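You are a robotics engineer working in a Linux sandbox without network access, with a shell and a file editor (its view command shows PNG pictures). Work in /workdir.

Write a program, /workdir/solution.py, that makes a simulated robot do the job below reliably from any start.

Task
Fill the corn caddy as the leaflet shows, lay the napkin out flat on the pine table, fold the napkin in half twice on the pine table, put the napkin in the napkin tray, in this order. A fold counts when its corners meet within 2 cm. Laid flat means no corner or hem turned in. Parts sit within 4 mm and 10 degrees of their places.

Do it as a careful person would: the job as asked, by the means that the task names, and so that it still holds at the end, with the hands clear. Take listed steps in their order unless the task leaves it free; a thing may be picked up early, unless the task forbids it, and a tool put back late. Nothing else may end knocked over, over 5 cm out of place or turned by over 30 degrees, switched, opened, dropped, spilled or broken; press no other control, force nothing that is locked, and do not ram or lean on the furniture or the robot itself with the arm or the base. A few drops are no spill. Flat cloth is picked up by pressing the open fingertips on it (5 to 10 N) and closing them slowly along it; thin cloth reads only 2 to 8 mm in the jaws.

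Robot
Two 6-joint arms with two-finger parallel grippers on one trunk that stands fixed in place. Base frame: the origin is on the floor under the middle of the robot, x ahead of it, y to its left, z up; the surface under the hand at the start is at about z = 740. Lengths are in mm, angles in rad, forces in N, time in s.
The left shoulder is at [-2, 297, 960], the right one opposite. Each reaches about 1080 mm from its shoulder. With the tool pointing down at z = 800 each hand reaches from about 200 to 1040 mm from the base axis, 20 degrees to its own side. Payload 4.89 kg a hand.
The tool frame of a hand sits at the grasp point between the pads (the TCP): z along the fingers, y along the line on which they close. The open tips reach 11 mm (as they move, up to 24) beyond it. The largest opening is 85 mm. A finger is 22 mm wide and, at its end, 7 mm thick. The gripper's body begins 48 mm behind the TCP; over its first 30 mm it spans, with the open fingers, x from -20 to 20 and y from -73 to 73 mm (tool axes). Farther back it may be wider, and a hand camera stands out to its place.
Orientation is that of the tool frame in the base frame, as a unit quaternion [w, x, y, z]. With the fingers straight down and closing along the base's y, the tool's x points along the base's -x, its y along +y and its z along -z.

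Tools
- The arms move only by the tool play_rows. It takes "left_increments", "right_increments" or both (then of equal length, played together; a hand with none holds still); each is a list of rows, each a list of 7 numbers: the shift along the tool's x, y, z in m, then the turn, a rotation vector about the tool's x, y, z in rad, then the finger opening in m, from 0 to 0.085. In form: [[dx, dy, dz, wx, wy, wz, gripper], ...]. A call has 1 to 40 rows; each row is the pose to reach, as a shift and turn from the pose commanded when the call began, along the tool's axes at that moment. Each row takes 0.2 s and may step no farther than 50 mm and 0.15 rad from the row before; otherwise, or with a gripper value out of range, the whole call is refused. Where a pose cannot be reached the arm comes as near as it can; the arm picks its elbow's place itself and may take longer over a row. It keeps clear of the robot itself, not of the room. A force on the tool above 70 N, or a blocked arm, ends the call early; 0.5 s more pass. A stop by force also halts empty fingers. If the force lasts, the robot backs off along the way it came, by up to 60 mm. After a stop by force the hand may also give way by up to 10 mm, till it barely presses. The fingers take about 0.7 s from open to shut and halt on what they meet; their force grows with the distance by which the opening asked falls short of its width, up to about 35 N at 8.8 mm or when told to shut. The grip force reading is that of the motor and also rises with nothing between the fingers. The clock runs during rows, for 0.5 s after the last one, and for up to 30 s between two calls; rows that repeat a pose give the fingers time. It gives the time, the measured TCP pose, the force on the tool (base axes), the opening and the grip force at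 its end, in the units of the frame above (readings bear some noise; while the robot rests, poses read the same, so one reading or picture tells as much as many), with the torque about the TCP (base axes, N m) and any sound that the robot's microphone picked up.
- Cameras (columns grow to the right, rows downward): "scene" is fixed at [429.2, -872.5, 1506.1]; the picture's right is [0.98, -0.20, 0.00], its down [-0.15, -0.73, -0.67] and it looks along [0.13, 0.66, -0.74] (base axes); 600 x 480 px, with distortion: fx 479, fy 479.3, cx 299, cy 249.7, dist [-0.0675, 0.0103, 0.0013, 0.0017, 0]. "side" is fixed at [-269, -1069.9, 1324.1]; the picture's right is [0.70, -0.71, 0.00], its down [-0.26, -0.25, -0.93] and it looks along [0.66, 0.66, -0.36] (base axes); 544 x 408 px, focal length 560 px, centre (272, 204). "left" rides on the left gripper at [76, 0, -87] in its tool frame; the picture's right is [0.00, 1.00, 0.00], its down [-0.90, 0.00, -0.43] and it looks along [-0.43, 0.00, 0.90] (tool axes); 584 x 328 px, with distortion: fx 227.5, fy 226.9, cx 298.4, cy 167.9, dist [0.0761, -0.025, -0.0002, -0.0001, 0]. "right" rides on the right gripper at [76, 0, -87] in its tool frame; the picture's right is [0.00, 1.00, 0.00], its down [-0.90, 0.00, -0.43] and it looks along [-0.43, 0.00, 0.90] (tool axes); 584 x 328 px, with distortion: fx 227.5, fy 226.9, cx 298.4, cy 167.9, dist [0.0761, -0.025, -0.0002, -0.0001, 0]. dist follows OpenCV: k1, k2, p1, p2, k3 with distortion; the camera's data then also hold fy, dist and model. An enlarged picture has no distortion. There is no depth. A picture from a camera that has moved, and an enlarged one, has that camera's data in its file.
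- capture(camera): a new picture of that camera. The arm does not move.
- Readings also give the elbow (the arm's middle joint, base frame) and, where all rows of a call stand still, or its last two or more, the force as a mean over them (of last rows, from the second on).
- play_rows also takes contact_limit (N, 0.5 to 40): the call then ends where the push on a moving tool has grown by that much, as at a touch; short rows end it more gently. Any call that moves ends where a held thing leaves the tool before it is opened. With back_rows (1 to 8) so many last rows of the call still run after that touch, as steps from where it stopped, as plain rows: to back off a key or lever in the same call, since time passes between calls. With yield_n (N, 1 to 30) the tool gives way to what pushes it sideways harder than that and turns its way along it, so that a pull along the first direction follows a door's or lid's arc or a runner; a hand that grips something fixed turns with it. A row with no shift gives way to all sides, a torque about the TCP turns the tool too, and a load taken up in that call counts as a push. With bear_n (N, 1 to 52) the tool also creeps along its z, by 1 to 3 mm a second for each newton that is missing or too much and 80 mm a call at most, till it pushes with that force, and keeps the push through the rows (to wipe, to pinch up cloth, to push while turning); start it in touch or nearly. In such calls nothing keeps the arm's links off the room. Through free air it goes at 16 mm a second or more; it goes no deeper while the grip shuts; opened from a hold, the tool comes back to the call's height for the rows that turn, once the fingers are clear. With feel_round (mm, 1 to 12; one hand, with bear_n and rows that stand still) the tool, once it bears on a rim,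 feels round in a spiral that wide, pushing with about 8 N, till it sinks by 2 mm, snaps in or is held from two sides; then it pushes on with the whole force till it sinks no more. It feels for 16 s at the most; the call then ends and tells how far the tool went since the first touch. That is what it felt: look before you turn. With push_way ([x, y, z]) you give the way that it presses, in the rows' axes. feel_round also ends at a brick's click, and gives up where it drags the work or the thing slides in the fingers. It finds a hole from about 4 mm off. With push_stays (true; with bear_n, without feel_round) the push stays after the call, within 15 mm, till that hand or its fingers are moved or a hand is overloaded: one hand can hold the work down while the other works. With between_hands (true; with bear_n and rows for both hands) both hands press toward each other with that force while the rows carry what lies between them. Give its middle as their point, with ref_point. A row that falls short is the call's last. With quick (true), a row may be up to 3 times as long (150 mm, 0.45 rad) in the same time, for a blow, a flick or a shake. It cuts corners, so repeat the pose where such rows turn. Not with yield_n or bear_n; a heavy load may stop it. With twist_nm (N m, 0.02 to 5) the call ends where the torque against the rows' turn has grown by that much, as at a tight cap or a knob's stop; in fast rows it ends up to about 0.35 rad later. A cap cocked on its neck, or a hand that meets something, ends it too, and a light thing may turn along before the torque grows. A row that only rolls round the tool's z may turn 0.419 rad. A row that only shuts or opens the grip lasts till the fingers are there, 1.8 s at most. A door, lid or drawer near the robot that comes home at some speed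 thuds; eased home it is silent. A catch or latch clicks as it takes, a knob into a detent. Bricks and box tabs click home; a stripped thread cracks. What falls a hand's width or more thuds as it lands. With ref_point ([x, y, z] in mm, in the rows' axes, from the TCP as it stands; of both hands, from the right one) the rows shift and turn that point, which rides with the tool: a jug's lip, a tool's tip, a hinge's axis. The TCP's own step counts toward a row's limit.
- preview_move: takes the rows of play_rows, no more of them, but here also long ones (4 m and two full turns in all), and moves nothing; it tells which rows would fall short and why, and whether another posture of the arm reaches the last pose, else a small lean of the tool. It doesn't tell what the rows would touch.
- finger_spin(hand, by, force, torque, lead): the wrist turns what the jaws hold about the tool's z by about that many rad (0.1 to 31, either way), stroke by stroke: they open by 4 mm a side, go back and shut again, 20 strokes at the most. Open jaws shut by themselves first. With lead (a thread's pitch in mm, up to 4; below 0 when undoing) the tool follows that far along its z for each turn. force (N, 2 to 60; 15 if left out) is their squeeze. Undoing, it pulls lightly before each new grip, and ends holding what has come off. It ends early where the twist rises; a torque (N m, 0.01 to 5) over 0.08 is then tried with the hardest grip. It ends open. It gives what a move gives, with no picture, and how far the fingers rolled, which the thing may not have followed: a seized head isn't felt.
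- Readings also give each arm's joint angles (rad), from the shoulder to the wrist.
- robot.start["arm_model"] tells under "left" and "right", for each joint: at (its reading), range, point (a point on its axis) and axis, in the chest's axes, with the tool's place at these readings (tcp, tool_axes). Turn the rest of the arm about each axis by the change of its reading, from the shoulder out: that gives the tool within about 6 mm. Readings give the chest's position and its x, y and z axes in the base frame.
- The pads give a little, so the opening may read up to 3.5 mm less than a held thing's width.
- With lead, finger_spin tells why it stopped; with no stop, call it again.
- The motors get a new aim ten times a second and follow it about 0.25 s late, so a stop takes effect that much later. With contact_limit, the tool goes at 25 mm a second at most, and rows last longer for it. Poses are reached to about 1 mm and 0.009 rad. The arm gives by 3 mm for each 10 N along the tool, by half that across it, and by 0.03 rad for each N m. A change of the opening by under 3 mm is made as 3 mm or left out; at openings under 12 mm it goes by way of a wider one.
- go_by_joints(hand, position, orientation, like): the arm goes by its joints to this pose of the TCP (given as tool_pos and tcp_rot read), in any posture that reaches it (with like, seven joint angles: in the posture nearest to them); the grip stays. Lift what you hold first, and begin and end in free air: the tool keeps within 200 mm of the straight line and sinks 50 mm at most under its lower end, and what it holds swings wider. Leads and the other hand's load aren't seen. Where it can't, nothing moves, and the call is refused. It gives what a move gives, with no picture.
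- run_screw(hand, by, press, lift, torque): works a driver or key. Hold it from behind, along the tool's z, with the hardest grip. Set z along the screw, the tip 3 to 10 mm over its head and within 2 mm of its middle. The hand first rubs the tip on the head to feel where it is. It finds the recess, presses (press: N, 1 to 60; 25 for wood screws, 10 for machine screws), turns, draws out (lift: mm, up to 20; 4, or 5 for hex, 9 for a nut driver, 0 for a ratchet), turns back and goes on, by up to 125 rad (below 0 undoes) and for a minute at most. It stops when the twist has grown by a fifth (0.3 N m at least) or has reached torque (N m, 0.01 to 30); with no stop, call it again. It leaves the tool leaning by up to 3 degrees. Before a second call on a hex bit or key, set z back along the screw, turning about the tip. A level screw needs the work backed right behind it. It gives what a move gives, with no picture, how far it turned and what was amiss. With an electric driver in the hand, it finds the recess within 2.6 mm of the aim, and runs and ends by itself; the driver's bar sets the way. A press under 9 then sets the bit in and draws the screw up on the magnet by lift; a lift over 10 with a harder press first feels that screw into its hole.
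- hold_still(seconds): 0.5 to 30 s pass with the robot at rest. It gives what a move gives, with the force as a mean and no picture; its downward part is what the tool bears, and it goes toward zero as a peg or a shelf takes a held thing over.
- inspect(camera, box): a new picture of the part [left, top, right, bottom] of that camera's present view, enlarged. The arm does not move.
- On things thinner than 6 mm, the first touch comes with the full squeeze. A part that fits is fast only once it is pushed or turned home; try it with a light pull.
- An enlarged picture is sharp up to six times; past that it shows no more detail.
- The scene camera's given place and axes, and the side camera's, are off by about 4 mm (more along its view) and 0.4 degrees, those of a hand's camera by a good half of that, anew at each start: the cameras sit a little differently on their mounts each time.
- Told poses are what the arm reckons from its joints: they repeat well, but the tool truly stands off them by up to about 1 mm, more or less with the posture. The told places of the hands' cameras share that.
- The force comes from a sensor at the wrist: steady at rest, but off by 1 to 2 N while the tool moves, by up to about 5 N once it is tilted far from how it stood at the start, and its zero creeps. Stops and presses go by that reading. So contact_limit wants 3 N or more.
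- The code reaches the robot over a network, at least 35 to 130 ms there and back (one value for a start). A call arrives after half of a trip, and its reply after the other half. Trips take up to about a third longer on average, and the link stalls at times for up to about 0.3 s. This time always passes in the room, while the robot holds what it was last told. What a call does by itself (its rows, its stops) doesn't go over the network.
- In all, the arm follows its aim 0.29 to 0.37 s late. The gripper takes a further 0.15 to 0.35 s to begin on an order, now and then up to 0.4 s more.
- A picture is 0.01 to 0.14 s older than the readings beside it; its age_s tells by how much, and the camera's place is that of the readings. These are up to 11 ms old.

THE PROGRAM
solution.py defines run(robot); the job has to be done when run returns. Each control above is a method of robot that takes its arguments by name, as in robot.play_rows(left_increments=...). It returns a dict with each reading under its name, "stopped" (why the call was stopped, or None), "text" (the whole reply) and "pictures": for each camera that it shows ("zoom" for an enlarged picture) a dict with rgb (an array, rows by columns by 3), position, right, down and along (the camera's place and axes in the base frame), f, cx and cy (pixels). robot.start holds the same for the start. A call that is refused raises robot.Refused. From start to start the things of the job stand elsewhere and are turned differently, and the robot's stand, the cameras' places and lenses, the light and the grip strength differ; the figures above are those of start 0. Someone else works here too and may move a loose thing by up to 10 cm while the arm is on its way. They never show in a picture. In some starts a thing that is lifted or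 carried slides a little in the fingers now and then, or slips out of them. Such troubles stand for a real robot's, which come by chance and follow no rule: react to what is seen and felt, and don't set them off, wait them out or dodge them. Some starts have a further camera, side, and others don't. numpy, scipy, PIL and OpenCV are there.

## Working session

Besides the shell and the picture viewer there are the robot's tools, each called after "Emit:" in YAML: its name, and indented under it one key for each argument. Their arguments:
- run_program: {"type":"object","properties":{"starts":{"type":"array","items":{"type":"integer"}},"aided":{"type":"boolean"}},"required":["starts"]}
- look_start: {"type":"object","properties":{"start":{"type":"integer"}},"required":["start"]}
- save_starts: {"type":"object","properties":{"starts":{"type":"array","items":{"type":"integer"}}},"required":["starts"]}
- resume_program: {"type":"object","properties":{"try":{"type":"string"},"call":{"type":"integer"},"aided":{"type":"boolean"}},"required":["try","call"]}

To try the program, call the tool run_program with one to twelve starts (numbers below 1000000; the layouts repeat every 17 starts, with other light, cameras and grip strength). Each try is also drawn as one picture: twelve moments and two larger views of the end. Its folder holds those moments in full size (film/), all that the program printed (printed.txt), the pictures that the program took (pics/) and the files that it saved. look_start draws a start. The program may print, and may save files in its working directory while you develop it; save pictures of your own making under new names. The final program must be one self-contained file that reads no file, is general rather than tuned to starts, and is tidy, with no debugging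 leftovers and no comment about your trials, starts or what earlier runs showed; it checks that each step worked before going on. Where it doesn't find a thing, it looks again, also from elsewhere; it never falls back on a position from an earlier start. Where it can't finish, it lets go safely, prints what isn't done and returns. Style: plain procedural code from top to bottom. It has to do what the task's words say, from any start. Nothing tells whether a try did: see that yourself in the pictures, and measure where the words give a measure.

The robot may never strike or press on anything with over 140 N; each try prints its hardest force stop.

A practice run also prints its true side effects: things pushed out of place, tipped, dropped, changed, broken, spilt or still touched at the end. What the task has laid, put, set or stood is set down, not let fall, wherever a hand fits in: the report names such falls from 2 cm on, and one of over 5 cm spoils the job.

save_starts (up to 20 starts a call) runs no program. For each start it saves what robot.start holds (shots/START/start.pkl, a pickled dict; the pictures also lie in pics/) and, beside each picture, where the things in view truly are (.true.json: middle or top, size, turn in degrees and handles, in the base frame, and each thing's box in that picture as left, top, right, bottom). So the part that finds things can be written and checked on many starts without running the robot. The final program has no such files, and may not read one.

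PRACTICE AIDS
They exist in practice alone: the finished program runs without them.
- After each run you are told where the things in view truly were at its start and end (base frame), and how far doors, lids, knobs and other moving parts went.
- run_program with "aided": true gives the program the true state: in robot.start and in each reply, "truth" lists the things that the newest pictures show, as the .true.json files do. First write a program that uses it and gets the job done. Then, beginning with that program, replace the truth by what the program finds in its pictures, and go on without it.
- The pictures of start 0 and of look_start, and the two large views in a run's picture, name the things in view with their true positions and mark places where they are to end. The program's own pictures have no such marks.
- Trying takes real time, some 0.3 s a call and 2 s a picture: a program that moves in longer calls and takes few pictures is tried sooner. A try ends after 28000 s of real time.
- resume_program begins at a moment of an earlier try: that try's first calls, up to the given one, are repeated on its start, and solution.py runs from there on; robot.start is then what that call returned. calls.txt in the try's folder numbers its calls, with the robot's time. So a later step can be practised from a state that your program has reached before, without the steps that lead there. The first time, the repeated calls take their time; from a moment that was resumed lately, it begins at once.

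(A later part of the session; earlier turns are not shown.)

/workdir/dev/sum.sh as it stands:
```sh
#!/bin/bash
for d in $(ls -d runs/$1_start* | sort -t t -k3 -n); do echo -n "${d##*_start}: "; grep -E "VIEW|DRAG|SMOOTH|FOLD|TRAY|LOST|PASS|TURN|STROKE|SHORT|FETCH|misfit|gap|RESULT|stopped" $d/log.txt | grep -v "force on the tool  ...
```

```bash
cd /workdir; dev/sum.sh 053 2>&1 | tail -150
```

```text
34:  (right hand): slip| (right hand): slip|1=0.22|PH|2=0.55|3=0.55|P|4=0.56|TURN|5=0.96 (0.96) f2/4 z [1,1,1,1]|FOLD1|6=0.50 H [[-1,1,0],[1,-2,0]]|gap [6 2] [5 3]|FOLD2|7=0.49 H [[-1,1,0],[1,-2,-1]]|8=0.25 Q10 [[1,2,1],[0,-2,9],[-2,-2,8],[0,4,1]]|gap [5 -2 4 1 5 8]|TRAY|9=0.25 Q6 [[2,-3,9],[0,3,7],[0,2,7],[-2,-1,8]]|gap [3 1 3 2 6 10]|RESULT None|581.5 real 2368
35: 1=0.21|PH|2=0.51|P|3=0.54|P|4=0.55|P|5=0.67|TURN|6=0.95 (0.95) f7/14 z [5,4,1,1]|STROKE [761 -186] [12 -9] 14.0|STROKE [434 -105] [-8 4] 30.0|7=0.93 (0.96) z [2,3,1,1]|8=0.97 (0.96) f11/16 z [2,3,1,1]|TURN|9=0.99 (0.99) f2/7 z [4,1,4,18]|STROKE [439 -179] [-6 -6] 37.0|10=1.00 (1.00) f1/4 z [4,1,4,16]|FOLD1|11=0.50 H [[1,-1,-1],[-16,14,11]]|gap [2 6] [9 4]|FOLD2|12=0.49 H [[2,-1,-1],[-16,13,10]]|13=0.25 Q30 [[4,6,1],[3,8,1],[9,-2,2],[-17,-12,14]]|gap [5 -4 9 -1 8 10]|TRAY|14=0.26 Q18 [[-7,5,11],[-6,1,9],[5,-8,8],[7,1,7]]|gap [11 -1 3 13 13 20]|15 none|16=0.27 Q18 [[-7,5,11],[-6,1,9],[5,-8,8],[7,1,7]]|P|FETCH|LOST|17=0.28|PH|18=0.26|PH|19=0.26|PH|20=0.22|PH|21=0.28|PH|22=0.26|PH|23=0.27|PH|24=0.71|TURN|25=0.97 (0.96) f6/11 z [19,2,1,1]|RESULT the napkin is not laid flat, folded or put in its tray|930.3 real 4377
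37:  (right hand): slip| (right hand): slip|1=0.22|PH|2=0.49|TURN|3=0.95 (0.95) f2/7 z [1,11,1,1]|STROKE [410 -242] [-6 -8] 49.0|4=0.95 (0.95) f2/3 z [1,8,1,1]|TURN|5=0.98 (0.99) f4/4 z [6,1,7,1]|FOLD1|6=0.50 H [[-6,-1,-4],[5,1,1]]|gap [0 5] [4 4]|FOLD2|7=0.50 H [[-5,-2,-3],[4,0,3]]|8=0.25 Q9 [[3,-2,9],[-4,0,3],[1,2,4],[1,-1,5]]|gap [2 2 3 1 6 10]|TRAY|9=0.25 Q13 [[1,0,7],[1,8,11],[-1,-5,9],[0,-2,8]]|gap [5 -2 4 4 7 10]|RESULT None|600.7 real 2152
38: 1=0.24|PH|2=0.43|P|3=0.67|TURN|4=0.98 (0.99) f2/2 z [4,3,3,7]|FOLD1|5=0.50 H [[6,-5,-3],[-11,0,1]]|gap [7 2] [12 4]|FOLD2|6=0.49 H [[7,-5,-3],[-10,-1,0]]|7=0.25 Q24 [[0,1,1],[-8,8,2],[11,-6,1],[-4,-3,8]]|gap [5 -3 14 1 14 17]|8=0.26 Q24 [[0,1,1],[-8,8,2],[11,-6,1],[-4,-3,8]]|PH|9=0.51|PW|10=0.76|TURN|11=0.99 (0.99) f4/4 z [1,2,1,13]|FOLD1|12=0.50 H [[-3,0,0],[5,-9,16]]|gap [0 5] [5 4]|FOLD2|13=0.50 H [[-2,-1,0],[5,-3,8]]|14=0.25 Q7 [[2,1,4],[-4,1,1],[-2,1,2],[2,-3,2]]|gap [2 2 3 1 6 10]|TRAY|15=0.25 Q8 [[4,3,9],[-2,0,7],[-1,-3,8],[-1,-1,8]]|gap [5 2 4 5 5 16]|RESULT None|653.1 real 3022
39: 1=0.25|PH|2=0.56|P|3=0.64|TURN|4=0.89 (0.89) f31/15 z [2,10,1,1]|TURN|5=1.00 (1.00) f2/4 z [2,1,1,1]|FOLD1|6=0.50 H [[-2,0,-1],[4,-1,1]]|gap [0 5] [5 5]|FOLD2|7=0.50 H [[-2,0,-1],[4,-1,5]]|8=0.25|gap [9 -7 4 8 9 16]|9=0.26|PH|10=0.30|PH|11=0.31|PH|12=0.38|P|13=0.57|TURN|14=0.97 (0.96) f3/9 z [1,1,16,1]|STROKE [775 -167] [ 8 -7] 36.0|15=0.98 (0.98) f2/8 z [1,1,16,1]|TURN|16=0.99 (0.99) f2/6 z [1,14,1,9]|FOLD1|17=0.50 H [[-9,6,4],[8,-3,-7]]|gap [5 4] [10 5]|FOLD2|18=0.50 H [[-9,6,4],[8,-4,-6]]|19=0.25 Q26 [[0,4,5],[4,2,5],[10,-6,8],[-14,0,11]]|gap [-8 15 2 1 18 32]|20=0.26 Q26 [[0,4,5],[4,2,5],[10,-6,8],[-14,0,11]]|PH|21=0.22|PH|22=0.25|PH|23=0.34|PH|24=0.28|PH|25=0.73|RESULT the napkin is not laid flat, folded or put in its tray|851.8 real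 4450
41: 1=0.23|PH|2=0.32|3=0.32|PH|4=0.47|P|5=0.43|P|6=0.56|TURN|7=0.97 (0.97) f3/5 z [1,6,4,7]|FOLD1|8=0.49 H [[-1,-4,-2],[1,-15,-5]]|gap [2 12] [15 6]|9=0.49 H [[-1,-4,-2],[1,-15,-5]]|PW|10=0.54|P|11=0.62|TURN|12=0.78|PW|13=0.87|TURN|14=0.99 (1.00) f2/6 z [1,1,1,6]|FOLD1|15=0.50 H [[3,3,-8],[-13,9,-7]]|gap [3 4] [7 4]|FOLD2|16=0.50 H [[4,3,-8],[-12,9,-8]]|17=0.25 Q30 [[6,-1,10],[-18,-10,4],[7,6,1],[4,4,8]]|gap [11 -2 3 -1 11 12]|TRAY|18=0.23 Q31 [[4,-8,7],[15,14,8],[-11,-2,9],[-7,-3,7]]|gap [6 -38 1 14 13 17]|RESULT None|768.6 real 3368
43: 1=0.21|PH|2=0.49|P|3=0.74|TURN|4=0.98 (0.98) f2/4 z [1,4,1,2]|FOLD1|5=0.50 H [[-5,-1,3],[-4,5,-1]]|gap [5 0] [6 2]|FOLD2|6=0.48 H [[-5,-1,3],[-2,6,-6]]|7=0.25 Q13 [[5,2,1],[-3,1,11],[-4,-4,7],[1,0,2]]|gap [7 -7 3 1 8 8]|TRAY|8=0.24 Q14 [[-1,-7,10],[-1,3,6],[2,6,7],[-1,-2,9]]|gap [3 -1 3 3 4 7]|RESULT None|622.9 real 2067
44:  (right hand): slip| (right hand): slip|1=0.22|PH|2=0.25|PH|3=0.25|PH|4=0.39|P|5=0.39|P| (left hand): slip|LOST|6=0.45|7=0.44|P|8=0.69|TURN|9=0.92 (0.92) f44/6 z [1,10,8,1]|TURN|10=0.91 (0.89) f41/3 z [24,3,1,1]|PW|11=0.77|TURN|12=0.98 (0.98) f7/3 z [1,10,1,11]|FOLD1|13=0.49 H [[7,0,1],[-9,0,-3]]|gap [2 5] [9 4]|FOLD2|14=0.48 H [[6,0,1],[-10,0,-4]]|15=0.49 H [[6,0,1],[-10,0,-4]]|16=0.49 H [[6,0,1],[-10,0,-4]]|PW|17=0.44|PW|18=0.53|19=0.52|TURN|20=0.53|PW|21=0.81|P|22=0.83|P|23=0.64|RESULT the napkin is not laid flat, folded or put in its tray|969.3 real 4359
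45:  (right hand): slip| (right hand): slip|1=0.24|PH|2=0.51|P|3=0.67|PW| (right hand): slip|4=0.73|PW|5=0.83|PW|6=0.84|7=1.00 (1.00) f1/3 z [4,4,1,1]|FOLD1|8=0.50 H [[-1,0,1],[2,-2,0]]|gap [0 0] [3 4]|FOLD2|9=0.25 Q13 [[4,1,2],[2,-5,1],[-6,4,1],[0,0,4]]|gap [6 2 5 2 5 14]|TRAY|10=0.25 Q5 [[-2,1,8],[0,-3,9],[0,0,10],[3,1,7]]|gap [2 0 2 2 4 7]|RESULT None|614.0 real 2702
47: 1=0.22|PH|2=0.44|P|3=0.85|TURN|4=0.99 (0.99) f2/7 z [1,1,3,12]|STROKE [301 -233] [-5 -7] 51.0|5=0.99 (0.99) f2/7 z [1,1,3,12]|TURN|6=0.99 (0.99) f2/7 z [1,1,3,12]|STROKE [300 -233] [-4 -7] 51.0|7=0.99 (0.99) f2/5 z [1,1,3,12]|FOLD1|8=0.50 H [[0,2,-4],[9,2,12]]|gap [0 8] [7 3]|FOLD2|9=0.50 H [[0,2,-3],[8,2,13]]|10=0.50 H [[0,2,-3],[7,2,14]]|11=0.25|gap [20 -10 5 2 19 22]|12=0.26|PH|13=0.33|P|14=0.82|TURN|LOST|15=0.90 (0.90) f29/7 z [6,1,5,14]|PW|16=0.78|TURN|17=0.78|PW|18=0.84|TURN|LOST|19=0.80|PW| (left hand): the force on the tool passed its limit at 70 N (the readings |20=0.77|TURN|21=0.77|PW|22=0.83|TURN|LOST|23=0.81|PW|24=0.61|TURN|25=0.61|PW|26=0.85|TURN|LOST|27=0.85|PW|28=0.68|RESULT the napkin is not laid flat, folded or put in its tray|948.8 real 4396
48: 1=0.22|PH|2=0.53|P|3=0.79|TURN|4=0.79|PW|5=0.84|TURN|6=0.84|PW|7=0.80|TURN|8=0.80|PW| (left hand): slip|9=0.74|TURN|10=0.74|PW| (right hand): slip|11=0.67|TURN|12=0.67|PW|13=0.81|TURN|14=0.81|PW|15=0.79|TURN|16=0.79|PW|17=0.82|TURN|18=0.82|PW|19=0.84|TURN|20=0.84|PW| (right hand): slip|21=0.69|TURN|22=0.69|PW|23=0.81|TURN|24=0.81|PW|25=0.82|TURN|26=0.82|PW|27=0.86|TURN|28=0.86|PW|29=0.81|TURN|30=0.81|PW|31=0.85|TURN|32=0.85|PW|33=0.83|TURN|34=0.83|PW|35=0.83|RESULT the napkin is not laid flat, folded or put in its tray|899.7 real 4340
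49: 1=0.23|PH|2=0.50|P|3=0.53|TURN|4=0.85 f40/8|PW|5=0.86|PW|6=0.69|TURN|7=0.87|PW|8=0.74|TURN|9=0.99 (1.00) f2/6 z [1,1,7,12]|FOLD1| (left hand): slip|10=0.50 H [[4,-2,-12],[-2,3,1]]|gap [2 2] [4 5]|FOLD2|11=0.50 H [[4,-2,-12],[-1,3,1]]|12=0.25 Q8 [[-3,1,4],[-1,-1,4],[3,-3,1],[2,2,2]]|gap [6 -3 2 -1 9 6]|TRAY|13=0.25 Q14 [[0,2,7],[-1,2,7],[3,-2,20],[-3,-2,9]]|gap [1 1 4 3 4 11]|RESULT None|735.1 real 2916
```

```bash
cd /workdir; wc -l src/*.py; cat src/50_cloth.py
```

```text
   203 src/10_base.py
   225 src/20_shapes.py
   231 src/30_finding.py
   172 src/35_survey.py
   338 src/40_caddy.py
   163 src/50_cloth.py
   704 src/60_napkin.py
    51 src/70_run.py
  2087 total


# ---------------------------------------------------------------- seeing the napkin

SIDE = 355.0                        # the napkin's side
CHECK = SIDE / 24                   # one square of its pattern


def cloth_map(rgb, seen, in_tray=False):
    """Finds the red and white napkin in a top map: its mask, red squares, outline and the run of its weave."""
    L = np.log(smooth(rgb, 1.2) + 4)
    bg, rg = L[..., 2] - L[..., 1], L[..., 0] - L[..., 1]
    lit = seen & (L[..., 0] > np.percentile(L[..., 0][seen], 70) - 0.6)
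    wood = lit & (bg < np.percentile(bg[lit], 45))
    tint = bg + 1.3 * rg
    tint -= np.median(tint[wood])
    red = seen & (tint > 0.6) & (cv2.morphologyEx(tint, cv2.MORPH_TOPHAT, np.ones((25, 25))) > 0.5)
    peaks = red & (tint == cv2.dilate(tint, disc(7)))
    labels = cv2.connectedComponents(np.uint8(grow(red, 17)))[1]
    votes = np.bincount(labels[peaks], minlength=2)
    if votes.max() < 8:
        return None
    red &= labels == votes.argmax()
    level = np.median(tint[peaks & red])
    bright = L[..., 0] > local_mean(L[..., 0], red, 15) - 0.5
    sure = seen & grow(red, 24) & bright & (tint > 0.24 * level)
    sure = cv2.morphologyEx(np.uint8(sure), cv2.MORPH_OPEN, disc(2)) > 0
    inner = ndimage.binary_fill_holes(~grow(~grow(sure, 10), 11))
    bare = seen & ~grow(sure, 14) & (np.abs(tint) < 0.2) & bright
    hi, lo = local_mean(bg, sure & ~red, 14), local_mean(bg, bare, 14)
    pale = seen & grow(sure, 17) & bright & (bg > (hi + lo) / 2) & (bg > lo + 0.06)
    sheen = (bg < np.median(bg[sure]) - 0.13) & (tint < 0.4 * level) & in_tray
    mask = ndimage.binary_fill_holes((pale | inner | (sure & (tint > 0.4 * level))) & ~sheen)
    n, labels, stats, _ = cv2.connectedComponentsWithStats(cv2.morphologyEx(np.uint8(mask), cv2.MORPH_OPEN, disc(3)))
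    if n < 2:
        return None
    mask = np.uint8(labels == 1 + stats[1:, 4].argmax())
    inside = ~grow(mask == 0, 2)
    shade = np.exp(-rg)
    gy, gx = np.gradient(smooth((shade - local_mean(shade, inside, 15)) * inside, 3.5))
    saddle = (np.gradient(gx, axis=1) - np.gradient(gy, axis=0) + 2j * np.gradient(gx, axis=0)) * ~grow(mask == 0, 7)
    return {'mask': mask, 'red': (tint > 0.62 * level) & (mask > 0), 'outline': outline_of(mask),
            'weave': saddle * saddle / (np.abs(saddle) + 1e-9), 'share': mask.sum() / SIDE ** 2,
            'middle': np.array(ndimage.center_of_mass(mask))[::-1], 'cut': (grow(mask, 3) & ~seen).any()}


def outline_of(mask):
    """The outline at even steps of 2 mm, with the inside on its left."""
    P = max(cv2.findContours(mask, cv2.RETR_EXTERNAL, cv2.CHAIN_APPROX_NONE)[0], key=len)[:, 0].astype(float)
    if cv2.contourArea(P.astype(np.float32), True) < 0:
        P = P[::-1]
    P = ndimage.gaussian_filter1d(np.vstack([P, P[:1]]), 1.0, axis=0, mode='wrap')
    along = np.r_[0, np.cumsum(dist(P[1:], P[:-1]))]
    at = np.arange(0, along[-1], 2.0)
    return np.c_[np.interp(at, along, P[:, 0]), np.interp(at, along, P[:, 1])]


def hems(cloth):
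    """Straight stretches of the outline that run with the weave, best first: (score, one end, other end, fit)."""
    P = cloth['outline']
    along = np.roll(P, -6, 0) - np.roll(P, 6, 0)
    along /= np.linalg.norm(along, axis=1, keepdims=True) + 1e-9
    band = P[:, None] + np.arange(8, 24, 3)[None, :, None] * left_of(along)[:, None]
    weave = ndimage.gaussian_filter1d(sample(cloth['weave'], band).sum(1), 6, mode='wrap')
    skew = np.degrees(np.abs(np.angle(weave * np.exp(-4j * np.arctan2(along[:, 1], along[:, 0]))))) / 4
    good = np.clip((17 - skew) / 8, -1, 1)
    ends = {int(dist(P, v).argmin()) for v in cv2.approxPolyDP(P.astype(np.float32)[:, None], 3, True)[:, 0]}
    found = []
    for i in ends:
        for j in ends:
            length, run = dist(P[i], P[j]), np.arange(i, j + (j < i) * len(P) + 1) % len(P)
            if length < 120 or 2 * len(run) > min(1.13 * length, SIDE + 25):
                continue
            if (along[run[6:-6]] @ unit(P[j] - P[i])).min() > 0.72:
                fit = good[run[5:-5]].mean()
                found.append((2 * len(run) * fit, P[i], P[j], fit))
    return sorted(found, key=lambda hem: -hem[0])


def tips(cloth):
    """The pointed places of the outline and how pointed they are."""
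    round_ = disc(35).astype(np.float32)
    sharp = 1 - sample(cv2.filter2D(np.float32(cloth['mask']), -1, round_ / round_.sum()), cloth['outline'])
    peak = (sharp == ndimage.maximum_filter1d(sharp, 27, mode='wrap')) & (sharp > 0.55)
    return cloth['outline'][peak], sharp[peak]


def red_grid(cloth):
    """The red squares that hang together as one grid: their columns and rows, and their middles."""
    core = cv2.erode(np.uint8(cloth['red']), np.ones((3, 3)))
    _, _, stats, middles = cv2.connectedComponentsWithStats(core, connectivity=4)
    middles = middles[1:][(stats[1:, 4] > 12) & (stats[1:, 4] < 400)]
    if len(middles) < 9:
        return np.zeros((1, 2), int), np.zeros((1, 2))
    u = towards(np.degrees(np.angle(cloth['weave'].sum())) / 4) * 2 * CHECK
    first = int(dist(middles, middles.mean(0)).argmin())
    found, used, todo = {(0, 0): middles[first]}, {first}, [((0, 0), np.array([u, left_of(u)]))]
    for key, steps in todo:
        for axis, sign in ((0, 1), (0, -1), (1, 1), (1, -1)):
            beside = (key[0] + sign * (axis == 0), key[1] + sign * (axis == 1))
            off = dist(middles, found[key] + sign * steps[axis])
            k = int(off.argmin())
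            if beside not in found and k not in used and off[k] <= 9:
                new = steps.copy()
                new[axis] = (steps[axis] + sign * (middles[k] - found[key])) / 2
                found[beside] = middles[k]
                used.add(k)
                todo.append((beside, new))
    keys = np.array(list(found))
    return keys - keys.min(0), np.array(list(found.values()))


def on_cloth(known, seen, wanted):
    """Where the cloth's own points `wanted` lie, going by the nearby points `known` that are `seen`."""
    places = []
    for point in np.reshape(wanted, (-1, 2)):
        r = dist(known, point)
        weight = np.exp((r.min() - r) / 22)[:, None]
        places.append(np.linalg.lstsq(np.c_[np.ones(len(r)), known - point] * weight, seen * weight, rcond=None)[0][0])
    return np.array(places)


def top_layer(cloth, folds=0, red_corner=None, across=(0, 1)):
    """The uppermost layer of a napkin folded so many times, going by its squares; None if they don't all show.

    Gives its rim side by side, anticlockwise from the side that faces `across`, and how far the whole napkin stands out
    beyond each point of it (below 0 where cloth is missing). One corner of a layer is red: knowing which tells it from those beneath.
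    """
    keys, seen = red_grid(cloth)
    extent = keys.max(0) + 1
    count = np.array([[12, 12], [6, 12], [6, 6]][folds])[np.argsort(np.argsort(extent))]
    if (np.abs(extent - count) > (folds > 0)).any():
        return None
    to_checks = np.linalg.lstsq(np.c_[seen, np.ones(len(seen))], 2.0 * keys, rcond=None)[0]
    centring = count - 0.5 - np.percentile(cloth['outline'] @ to_checks[:2] + to_checks[2], [12, 88], axis=0).mean(0)
    odd = np.round(centring) % 2 if red_corner is None else 1.0 * (red_corner @ to_checks[:2] > 0)
    known, size = (2 * (keys + np.round((centring - odd) / 2)) + odd + 0.5) * CHECK, 2 * count * CHECK
    whole = ((known > CHECK) & (known < size - CHECK)).all(1)
    if whole.sum() < 0.9 * (count - 1).prod():
        return None
    s = np.linspace(0, 1, 25)
    edge = np.vstack([np.c_[s, 0 * s], np.c_[0 * s + 1, s], np.c_[s[::-1], 0 * s + 1], np.c_[0 * s, s[::-1]]])
    rim = on_cloth(known[whole], seen[whole], edge * size).reshape(4, -1, 2)
    rim = np.roll(rim, -np.argmax(rim[:, 12] @ across), 0)
    depth = cv2.distanceTransform(cloth['mask'], cv2.DIST_L2, 5) - cv2.distanceTransform(1 - cloth['mask'], cv2.DIST_L2, 5)
    drawn = cv2.fillPoly(np.ones_like(cloth['mask']), [np.int32(np.round(rim.reshape(-1, 2)))], 0)
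    return {'rim': rim + cloth['origin'], 'excess': sample(depth, rim), 'red_corner': np.sign(to_checks[:2] @ (2 * odd - 1)),
            'beyond': sample(cv2.distanceTransform(drawn, cv2.DIST_L2, 5), cloth['outline']).max()}


def box_of(cloth):
    """The corners of the four straight sides that fit the outline."""
    P = cloth['outline']
    box = cv2.boxPoints(cv2.minAreaRect(P.astype(np.float32))).astype(float)
    normals, offsets = [], []
    for a, b in zip(box, np.roll(box, -1, 0)):
        along, off = (P - a) @ unit(b - a), np.abs((P - a) @ left_of(unit(b - a)))
        side = P[(along > 15) & (along < dist(a, b) - 15) & (off < 35)]
        line = cv2.fitLine(np.float32(side if len(side) > 8 else [a, b]), cv2.DIST_HUBER, 0, 0.01, 0.01).ravel()
        normals.append(left_of(line[:2]))
        offsets.append(left_of(line[:2]) @ line[2:])
    return np.array([np.linalg.lstsq(np.array([normals[k - 1], normals[k]]), [offsets[k - 1], offsets[k]], rcond=None)[0]
                     for k in range(4)])
```

```bash
cd /workdir; sed -n 1,360p src/60_napkin.py
```

```text
# ---------------------------------------------------------------- looking for the tray and the napkin

def aside(hand, z):
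    """A pose beside the lane that keeps this hand out of the other one's way."""
    side = 1 if hand == 'left' else -1
    return at_height(state['lane'] + (-30, side * 310), z), down(-side * 70), 85


def look_down(hand, at, back):
    """Holds a hand's camera high over the table, `back` from `at` towards its own side."""
    side, other, state['bearing'] = 1 if hand == 'left' else -1, HANDS[hand == 'left'], {}
    spot = min(at[0], state['edge'] + 336), min(at[1] + side * (back - 76), 450)
    hurry([{other: aside(other, 1000), hand: (at_height(spot, 1153), down(-side * 90), 85)}, {hand: ()}])


def square_round(centre, half, z=TABLE):
    return at_height(centre, z) + half * np.array([(1, 1, 0), (-1, 1, 0), (-1, -1, 0), (1, -1, 0)])


def footprint(base):
    return SHAPES[base['kind']]['pieces'][0]['half'] * (1, 1, 0) + (5, 5, 0) * np.array(base['kind'] == 'tray')


def find_tray():
    """Looks for the tray, first where it was last seen, and lays out the lane: the clear strip between it and the caddy."""
    last = [state['tray']['p'][:2]] if 'tray' in state else []
    for spot in last + [state['lane'] + shift for shift in ((-50, 300), (-50, 100), (-50, 480), (100, 300))]:
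        look_down('left', spot, 100)
        tray = find_base('tray', [photo(None, 'left')], spot, 330)
        if tray:
            look_down('left', tray['p'], 60)
            tray = find_base('tray', [photo(square_round(tray['p'], 165), 'left')], tray['p'], 120)
        if tray:
            state['tray'] = thing('tray', at_height(tray['p'], TABLE), turned(UP, wrap(heading(tray['R'][:, 0]), 90)))
            low = max(base['p'][1] + np.abs(base['R'][1]) @ footprint(base) for base in (state['caddy'], *state['board']))
            state['lane'][1] = (low + tray['p'][1] - np.abs(tray['R'][1]) @ footprint(tray)) / 2
            dev_tray(tray, low)  #dev
            return True
    return False


def beside(base, points):
    """How far the points lie outside the outline of the caddy, the board or the tray."""
    return (np.abs((points - base['p'][:2]) @ base['R'][:2, :2]) - footprint(base)[:2]).max(-1)


def clearance(points):
    return np.min([beside(base, points) for base in (state['caddy'], state['tray'], *state['board'])], 0)


def room_at(points):
    """How much bare table there is round each of the points."""
    return np.minimum(points[..., 0] - state['edge'] + 4, clearance(points))


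def look_at_napkin(at, back=128, z=TABLE + 2):
    """Maps the napkin from above, with its uppermost layer taken to be at height `z`."""
    hand = HANDS[int(at[1] < state['lane'][1] + 150)]
    look_down(hand, at, back)
    rgb, seen, origin = top_map(photo(square_round(at, 100 + back), hand), at, 300, z)
    cloth = cloth_map(rgb, seen, z > TABLE + 10)
    if cloth:
        cloth['origin'] = origin
    dev_view(rgb, seen, origin, cloth)  #dev
    return cloth


def find_napkin():
    """Looks for the napkin in the lane and then beside it, and once more if it was not all in view."""
    for shift in ((0, 0), (-40, 320), (0, -320), (110, 0), (0, 560)):
        cloth = look_at_napkin(state['lane'] + shift)
        if cloth and cloth['cut']:
            cloth = look_at_napkin(cloth['middle'] + cloth['origin']) or cloth
        if cloth:
            return cloth
    return None


# ---------------------------------------------------------------- holding the napkin

ON_TABLE = TABLE + TIP + 5          # TCP height with the fingertips just above the cloth
PLATFORM = 150                      # the front of the robot's own stand
OVERHANG = 19                       # so much of the napkin sticks out over the table's edge without drooping
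SCOOP = 32                          # the lean of the fingers when one of them reaches under it


def abreast(centre, facing, span, z, opening=None, rows=1, tilt=0):
    """A leg with the fingertips of both hands on a line through `centre` that lies across `facing`.

    The cameras are on the outside. Till the next look a hand may have been given a splay, which points it outwards
    and keeps its wrist off its shoulder, or half a turn, which keeps its last joint off its stop.
    """
    across = towards(facing + 90)
    leg = {'rows': rows}
    for hand, side in zip(HANDS, (1, -1)):
        lean, (spin, splay) = turned([*across, 0], -tilt), state['bearing'].get(hand, (0, 0))
        R = lean @ down(facing - side * 90 + spin, -splay)
        tip = at_height(centre + side * across * span / 2, z - TIP) + 11 * abs(towards(splay)[1]) * lean[:, 2]
        leg[hand] = (tip - TIP * R[:, 2], R, opening)
    return leg


def at_rest(rows=1):
    return {'left': (), 'right': (), 'rows': rows}


def line_of(left, right):
    return (left + right) / 2, wrap(heading(left - right) - 90), dist(left, right)


def hands_line():
    return line_of(*[(p + TIP * R[:, 2])[:2] for p, R in map(pose, HANDS)])


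def hands_for(p, q):
    """The two points as (left, right) for two hands at once, or None where the arms or the fingers have no room for that."""
    options = []
    for left, right in ((p, q), (q, p)):
        facing = line_of(left, right)[1]
        reach = max(dist(left, ARM_AXIS['left']), dist(right, ARM_AXIS['right']))
        wrists = left + 100 * unit((60, 290) - left), right + 100 * unit((60, -290) - right)
        room = min(dist(a, b) for a in (left, wrists[0]) for b in (right, wrists[1]))
        if -93 <= facing <= 112 and reach < 885 and room > 128 and room_at(np.array([p, q])).min() > 13:
            options.append((abs(facing) + reach / 10, left, right))
    return min(options, key=lambda option: option[0])[1:] if options else None


def holding(hand):
    return 0.6 < width(hand) < 20 and state['opening'][hand] == 0


def closing(opening):
    """The openings, row by row, by which the fingers shut slowly."""
    return [*np.linspace(opening, 13, int((opening - 13) / 3.3) + 1), 0, 0, 0]


def press_shut(hands, force, resting=()):
    """Presses the open fingertips on the cloth and draws them slowly together; `resting` hands only press."""
    legs = [{**{h: () for h in resting}, **{h: (pose(h)[0] + pose(h)[1][:, 0] * 0.4 * (-1) ** k, None, gap) for h in hands}}
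            for k, gap in enumerate(closing(max(state['opening'][h] for h in hands)))]
    if not glide(legs, bear_n=force):
        glide([{h: (pose(h)[0] + UP, None, 0) for h in hands}])


def come_down(left, right, opening, clear=0, tilt=0):
    """Brings the fingertips to just above two points of the cloth, and tells whether they got there."""
    centre, facing, span = line_of(left, right)
    goal = abreast(centre, facing, span, ON_TABLE + clear, rows=2, tilt=tilt)
    way = [abreast(centre, facing, max(span, 240), 900, opening), abreast(centre, facing, span, 840, tilt=tilt)]
    if clearance(np.array([left, right])).min() > 24 + opening / 2:
        hurry(way + [goal])
    elif hurry(way + [abreast(centre, facing, span, 802, tilt=tilt)]):
        glide([goal], contact_limit=15)
    if not all(dist(pose(h)[0], goal[h][0]) < 8 for h in HANDS): log('SHORT', info())  #dev
    return all(dist(pose(h)[0], goal[h][0]) < 8 for h in HANDS)


def risen(z):
    return {h: (at_height(pose(h)[0], max(pose(h)[0][2], z)),) for h in HANDS}


def rise(z=865):
    hurry([risen(z)])


def pinch(left, right, opening, force, shifts):
    """Pinches the cloth up at two points; a hand that gets or keeps nothing tries again, wider and shifted."""
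    if not come_down(left, right, opening):
        return False
    aims, hands = dict(zip(HANDS, (left, right))), HANDS
    for k in range(4):
        if k:
            aims = {h: aims[h] + shift * (h in hands) for h, shift in zip(HANDS, shifts)}
            glide([{h: (at_height(aims[h], ON_TABLE + 14),) for h in hands}, {**{h: (None, None, opening + 5 * k) for h in hands}, 'rows': 3},
                   {**{h: (at_height(aims[h], ON_TABLE),) for h in HANDS}, 'rows': 2}])
        press_shut(hands, force + 4 * bool(k))
        log('pinch', k, info())  #dev
        if max(map(width, HANDS)) > 3:
            glide([{**{h: (at_height(aims[h], ON_TABLE + 26),) for h in HANDS}, 'rows': 2}, at_rest(2)])
            log('lifted', info())  #dev
        hands = [h for h in HANDS if width(h) < 1.1]
        if not hands:
            break
    return all(holding(h) for h in HANDS)


def carry(legs, **options):
    return glide(legs, carrying=True, **options) and all(holding(h) for h in HANDS)


def open_and_rise(opening):
    glide([{**{h: (None, None, opening) for h in HANDS}, 'rows': 3}, at_rest()])
    rise()


def let_slide_out(ahead, tilt, opening=22):
    """Opens the leaning hands off the finger that lies under the cloth, and draws that finger out forwards."""
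    lean = np.radians(tilt)
    places = {h: pose(h)[0] + np.r_[-np.cos(lean) * ahead, np.sin(lean)] * opening / 2 for h in HANDS}
    upright = turned([*left_of(ahead), 0], -0.6 * tilt)
    glide([{**{h: (places[h], None, opening) for h in HANDS}, 'rows': 3}, at_rest(),
           {**{h: (places[h] + np.r_[ahead * 0.6 * tilt, 4],) for h in HANDS}, 'rows': 3},
           {h: (places[h] + np.r_[ahead * 0.45 * tilt, 95], upright @ pose(h)[1]) for h in HANDS}])


def lay_down_held():
    """Lays whatever the hands still hold of the napkin down in the lane, and lets go."""
    log('LOST', info())  #dev
    holders, lane = [h for h in HANDS if holding(h)], state['lane']
    lifted = any(pose(h)[0][2] > 850 or clearance(pose(h)[0][:2]) < 10 for h in holders)
    if lifted:
        rise(1000)
    if lifted and len(holders) == 1:
        hand, other = holders[0], HANDS[holders[0] == 'left']
        hurry([{other: aside(other, 1080), hand: (at_height(lane - (130, 0), 1200), down(-90 if hand == 'left' else 90))}])
        glide([{hand: (at_height(lane + (190, 0), 790),)}, {hand: (at_height(lane + (200, 0), ON_TABLE + 2),)}])
    elif lifted:
        span = hands_line()[2]
        glide([abreast(lane - (90, 0), 0, span, 1100), abreast(lane + (150, 0), 0, span, ON_TABLE + 4)])
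    elif holders:
        glide([{h: (at_height(pose(h)[0], ON_TABLE + 2),) for h in holders}], contact_limit=6)
    open_and_rise(50)


def slide(left, right, turn, shift, stretch=0):
    """Presses the shut fingertips on two points of the napkin, turns it about the left one and shifts it."""
    _, facing, span = line_of(left, right)
    steps = np.linspace(0, 1, 6 + int(abs(turn) / 12 + dist(shift, 0) / 30))[1:]
    path = np.array([(left + f * shift, left + f * shift - towards(facing + f * turn + 90) * (span + f * stretch)) for f in steps])
    legs = [abreast(*line_of(*points), ON_TABLE + 1) for points in path]
    return bool(hands_for(left, right) and clearance(path).min() > 13 and come_down(left, right, 0, 1) and playable(legs) and
                glide([at_rest(4), *legs, at_rest()], turn=0.148, bear_n=6))


def slide_to_edge(outline, left, right, y=None, stretch=0):
    """Slides the napkin till the first side of its outline, given from the left, overhangs the table's edge. Gives the new outline.

    Unless that side's middle is to go to `y`, it only keeps far enough from the right shoulder to be scooped.
    """
    turn = wrap(90 - heading(outline[0] - outline[1]))
    moved = (outline - left) @ turned(UP, -turn)[:2, :2] + left
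    at = moved[:2].mean(0)
    shift = (state['edge'] - OVERHANG, max(at[1], -72) if y is None else y) - at
    return moved + shift if slide(left, right, turn, shift, stretch) else None


def scoop(y, span, thick=0):
    """The legs that bring one finger of each hand before the table's edge, then under what overhangs, and then shut on that."""
    def lower_tip(x, z, lean, rows, opening=85, asked=85):
        sin, cos = towards(90 - lean)
        short = TIP - reach_of_tips(opening)
        centre = np.array([state['edge'] + x + cos * opening / 2 + sin * short, y])
        return abreast(centre, 0, span, z + TIP + sin * opening / 2 - cos * short, asked, rows, lean)
    low = TABLE - 37 + thick
    return ([lower_tip(-29, TABLE + 50, 12, 2), lower_tip(-29, TABLE + 25, 12, 1)],
            [lower_tip(-29, low + 25, 19, 2), lower_tip(-12, low, SCOOP, 4), lower_tip(-4, low + 3, SCOOP, 2)],
            [lower_tip(-4, TABLE + 6, SCOOP, 5), lower_tip(-2, TABLE + 7, SCOOP, 1), lower_tip(0, TABLE + 8, SCOOP, 1, 85, 73),
             lower_tip(6, TABLE + 11, SCOOP, 5, 24, 13), lower_tip(7, TABLE + 12, SCOOP, 2, 2, 0)])


def splay_to_scoop(y, span):
    """Gives the hand that is nearer its shoulder the least splay with which the scoop can be made, if there is one."""
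    for splay in (0, 8, 15, 22, 28, 34, 40):
        state['bearing'] = {HANDS[int(y < 0)]: (0, splay)}
        before, under, shut = scoop(y, span + 8)
        lifted = {h: (shut[-1][h][0] + (-2, 0, 55), shut[-1][h][1]) for h in HANDS}
        if playable([in_lane(150, 950, 300), *before, *under, shut[0], lifted]):
            log('splay', splay)  #dev
            return True
    state['bearing'] = {}
    return False


def take_by_faces(y, span, thick=0):
    """Scoops the overhanging side up with one finger of each hand and shuts the other one on it from above."""
    before, under, shut = scoop(y, span, thick)
    if hurry([risen(815), *before]) and glide(under):
        peek('under')  #dev
        glide([*shut, at_rest()])
    peek('faces')  #dev
    return all(holding(h) for h in HANDS)


def room_to_scoop():
    return state['edge'] - PLATFORM > 90


# ---------------------------------------------------------------- laying the napkin flat

PATIENCE = 1100                     # seconds after which the napkin is not taken up anew
FLAP = 46                           # pinches stay this far from a hem, so that they crease no corner


def footing(cloth, point, along, opening):
    """The place near `point` where both open fingertips stand on the cloth, clear of everything else."""
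    near = point + np.dstack(np.meshgrid(np.arange(-50, 51, 1.5), np.arange(-50, 51, 1.5))).reshape(-1, 2)
    half = opening / 2
    feet = near[:, None] + [a * along + b * left_of(along) for a in (-8, 0, 8) for b in (-half - 5, -half, 0, half, half + 5)]
    cover = sample(cloth['mask'], feet).mean(1) - (room_at(feet + cloth['origin']).min(1) < 8)
    return near[np.argmax(cover * 120 - dist(near, point))] + cloth['origin']


def choose_hem(cloth, way, sideways):
    """The hands' points at the best hem, its inward direction and whether it is a whole side.

    The hem that trailed when the napkin was last drawn along `way` is preferred: the other one may be turned under.
    """
    best = None
    for score, a, b, straight in hems(cloth) if cloth['share'] > 0.33 else []:
        along = unit(b - a)
        inward = left_of(along)
        score *= 1 + (0.2 * abs(inward[1]) if sideways else 0.35 * way * inward[0]) + 0.06 * np.random.rand()
        if score > (best[0] if best else 115):
            points = hands_for(footing(cloth, a + 14 * along + FLAP * inward, along, 40),
                               footing(cloth, b - 14 * along + FLAP * inward, along, 40))
            if points:
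                best = score, points, inward, dist(a, b) > 305 and straight > 0.9
    return best and best[1:]


def choose_tips(cloth, way):
    """The hands' points near two tips of a heap that have all the rest on one side, and the way to that rest."""
    points, sharp = tips(cloth)
    best = None
    for i in range(len(points)):
        for j in range(i):
            along = unit(points[i] - points[j])
            inward = left_of(along) * np.sign((cloth['middle'] - points[i]) @ left_of(along))
            score = sharp[i] + sharp[j] + ((cloth['outline'] - points[i]) @ inward).min() / 200 + way * inward[0] / 8 + np.random.rand() / 12
            if dist(points[i], points[j]) > 140 and (best is None or score > best[0]):
                inset = 36 if dist(points[i], points[j]) > 190 else 20
                pair = hands_for(*[footing(cloth, p + inset * unit(cloth['middle'] - p), along, 44) for p in points[[i, j]]])
                if pair:
                    best = score, pair, inward, False
    return best and best[1:]


def fetch(cloth):
    """Takes the napkin by one hand, from the table or out of the tray, and drapes it along the lane."""
    depth = cv2.distanceTransform(cloth['mask'], cv2.DIST_L2, 5)
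    spots = np.argwhere(depth > min(30, depth.max() - 1))[:, ::-1]
    places = spots + cloth['origin']
    room = np.clip(np.maximum(room_at(places), -beside(state['tray'], places) - 11), 0, 45)
    place = places[np.argmax(8 * room + dist(spots, cloth['middle']) + (spots @ np.random.randn(2)) / 8)]
    hand, other = sorted(HANDS, key=lambda h: dist(place, ARM_AXIS[h]))
    log('FETCH', hand, place.round())  #dev
    hurry([{other: aside(other, 1050), hand: (at_height(place, 950), down(-90 if hand == 'left' else 90), 52)},
           {hand: (at_height(place, 805),)}])
    glide([{hand: (at_height(place, ON_TABLE - 4),)}], contact_limit=4)
    press_shut([hand], 10)
    glide([{hand: (at_height(place, 1120),)}], carrying=True)
    lay_down_held()


def in_lane(x, z, span, tilt=0, rows=1):
    """A leg with both hands abreast in the lane, `x` behind the table's edge."""
    return abreast(np.array([state['edge'] + x, state['lane'][1]]), 0, span, z, None, rows, tilt)
```

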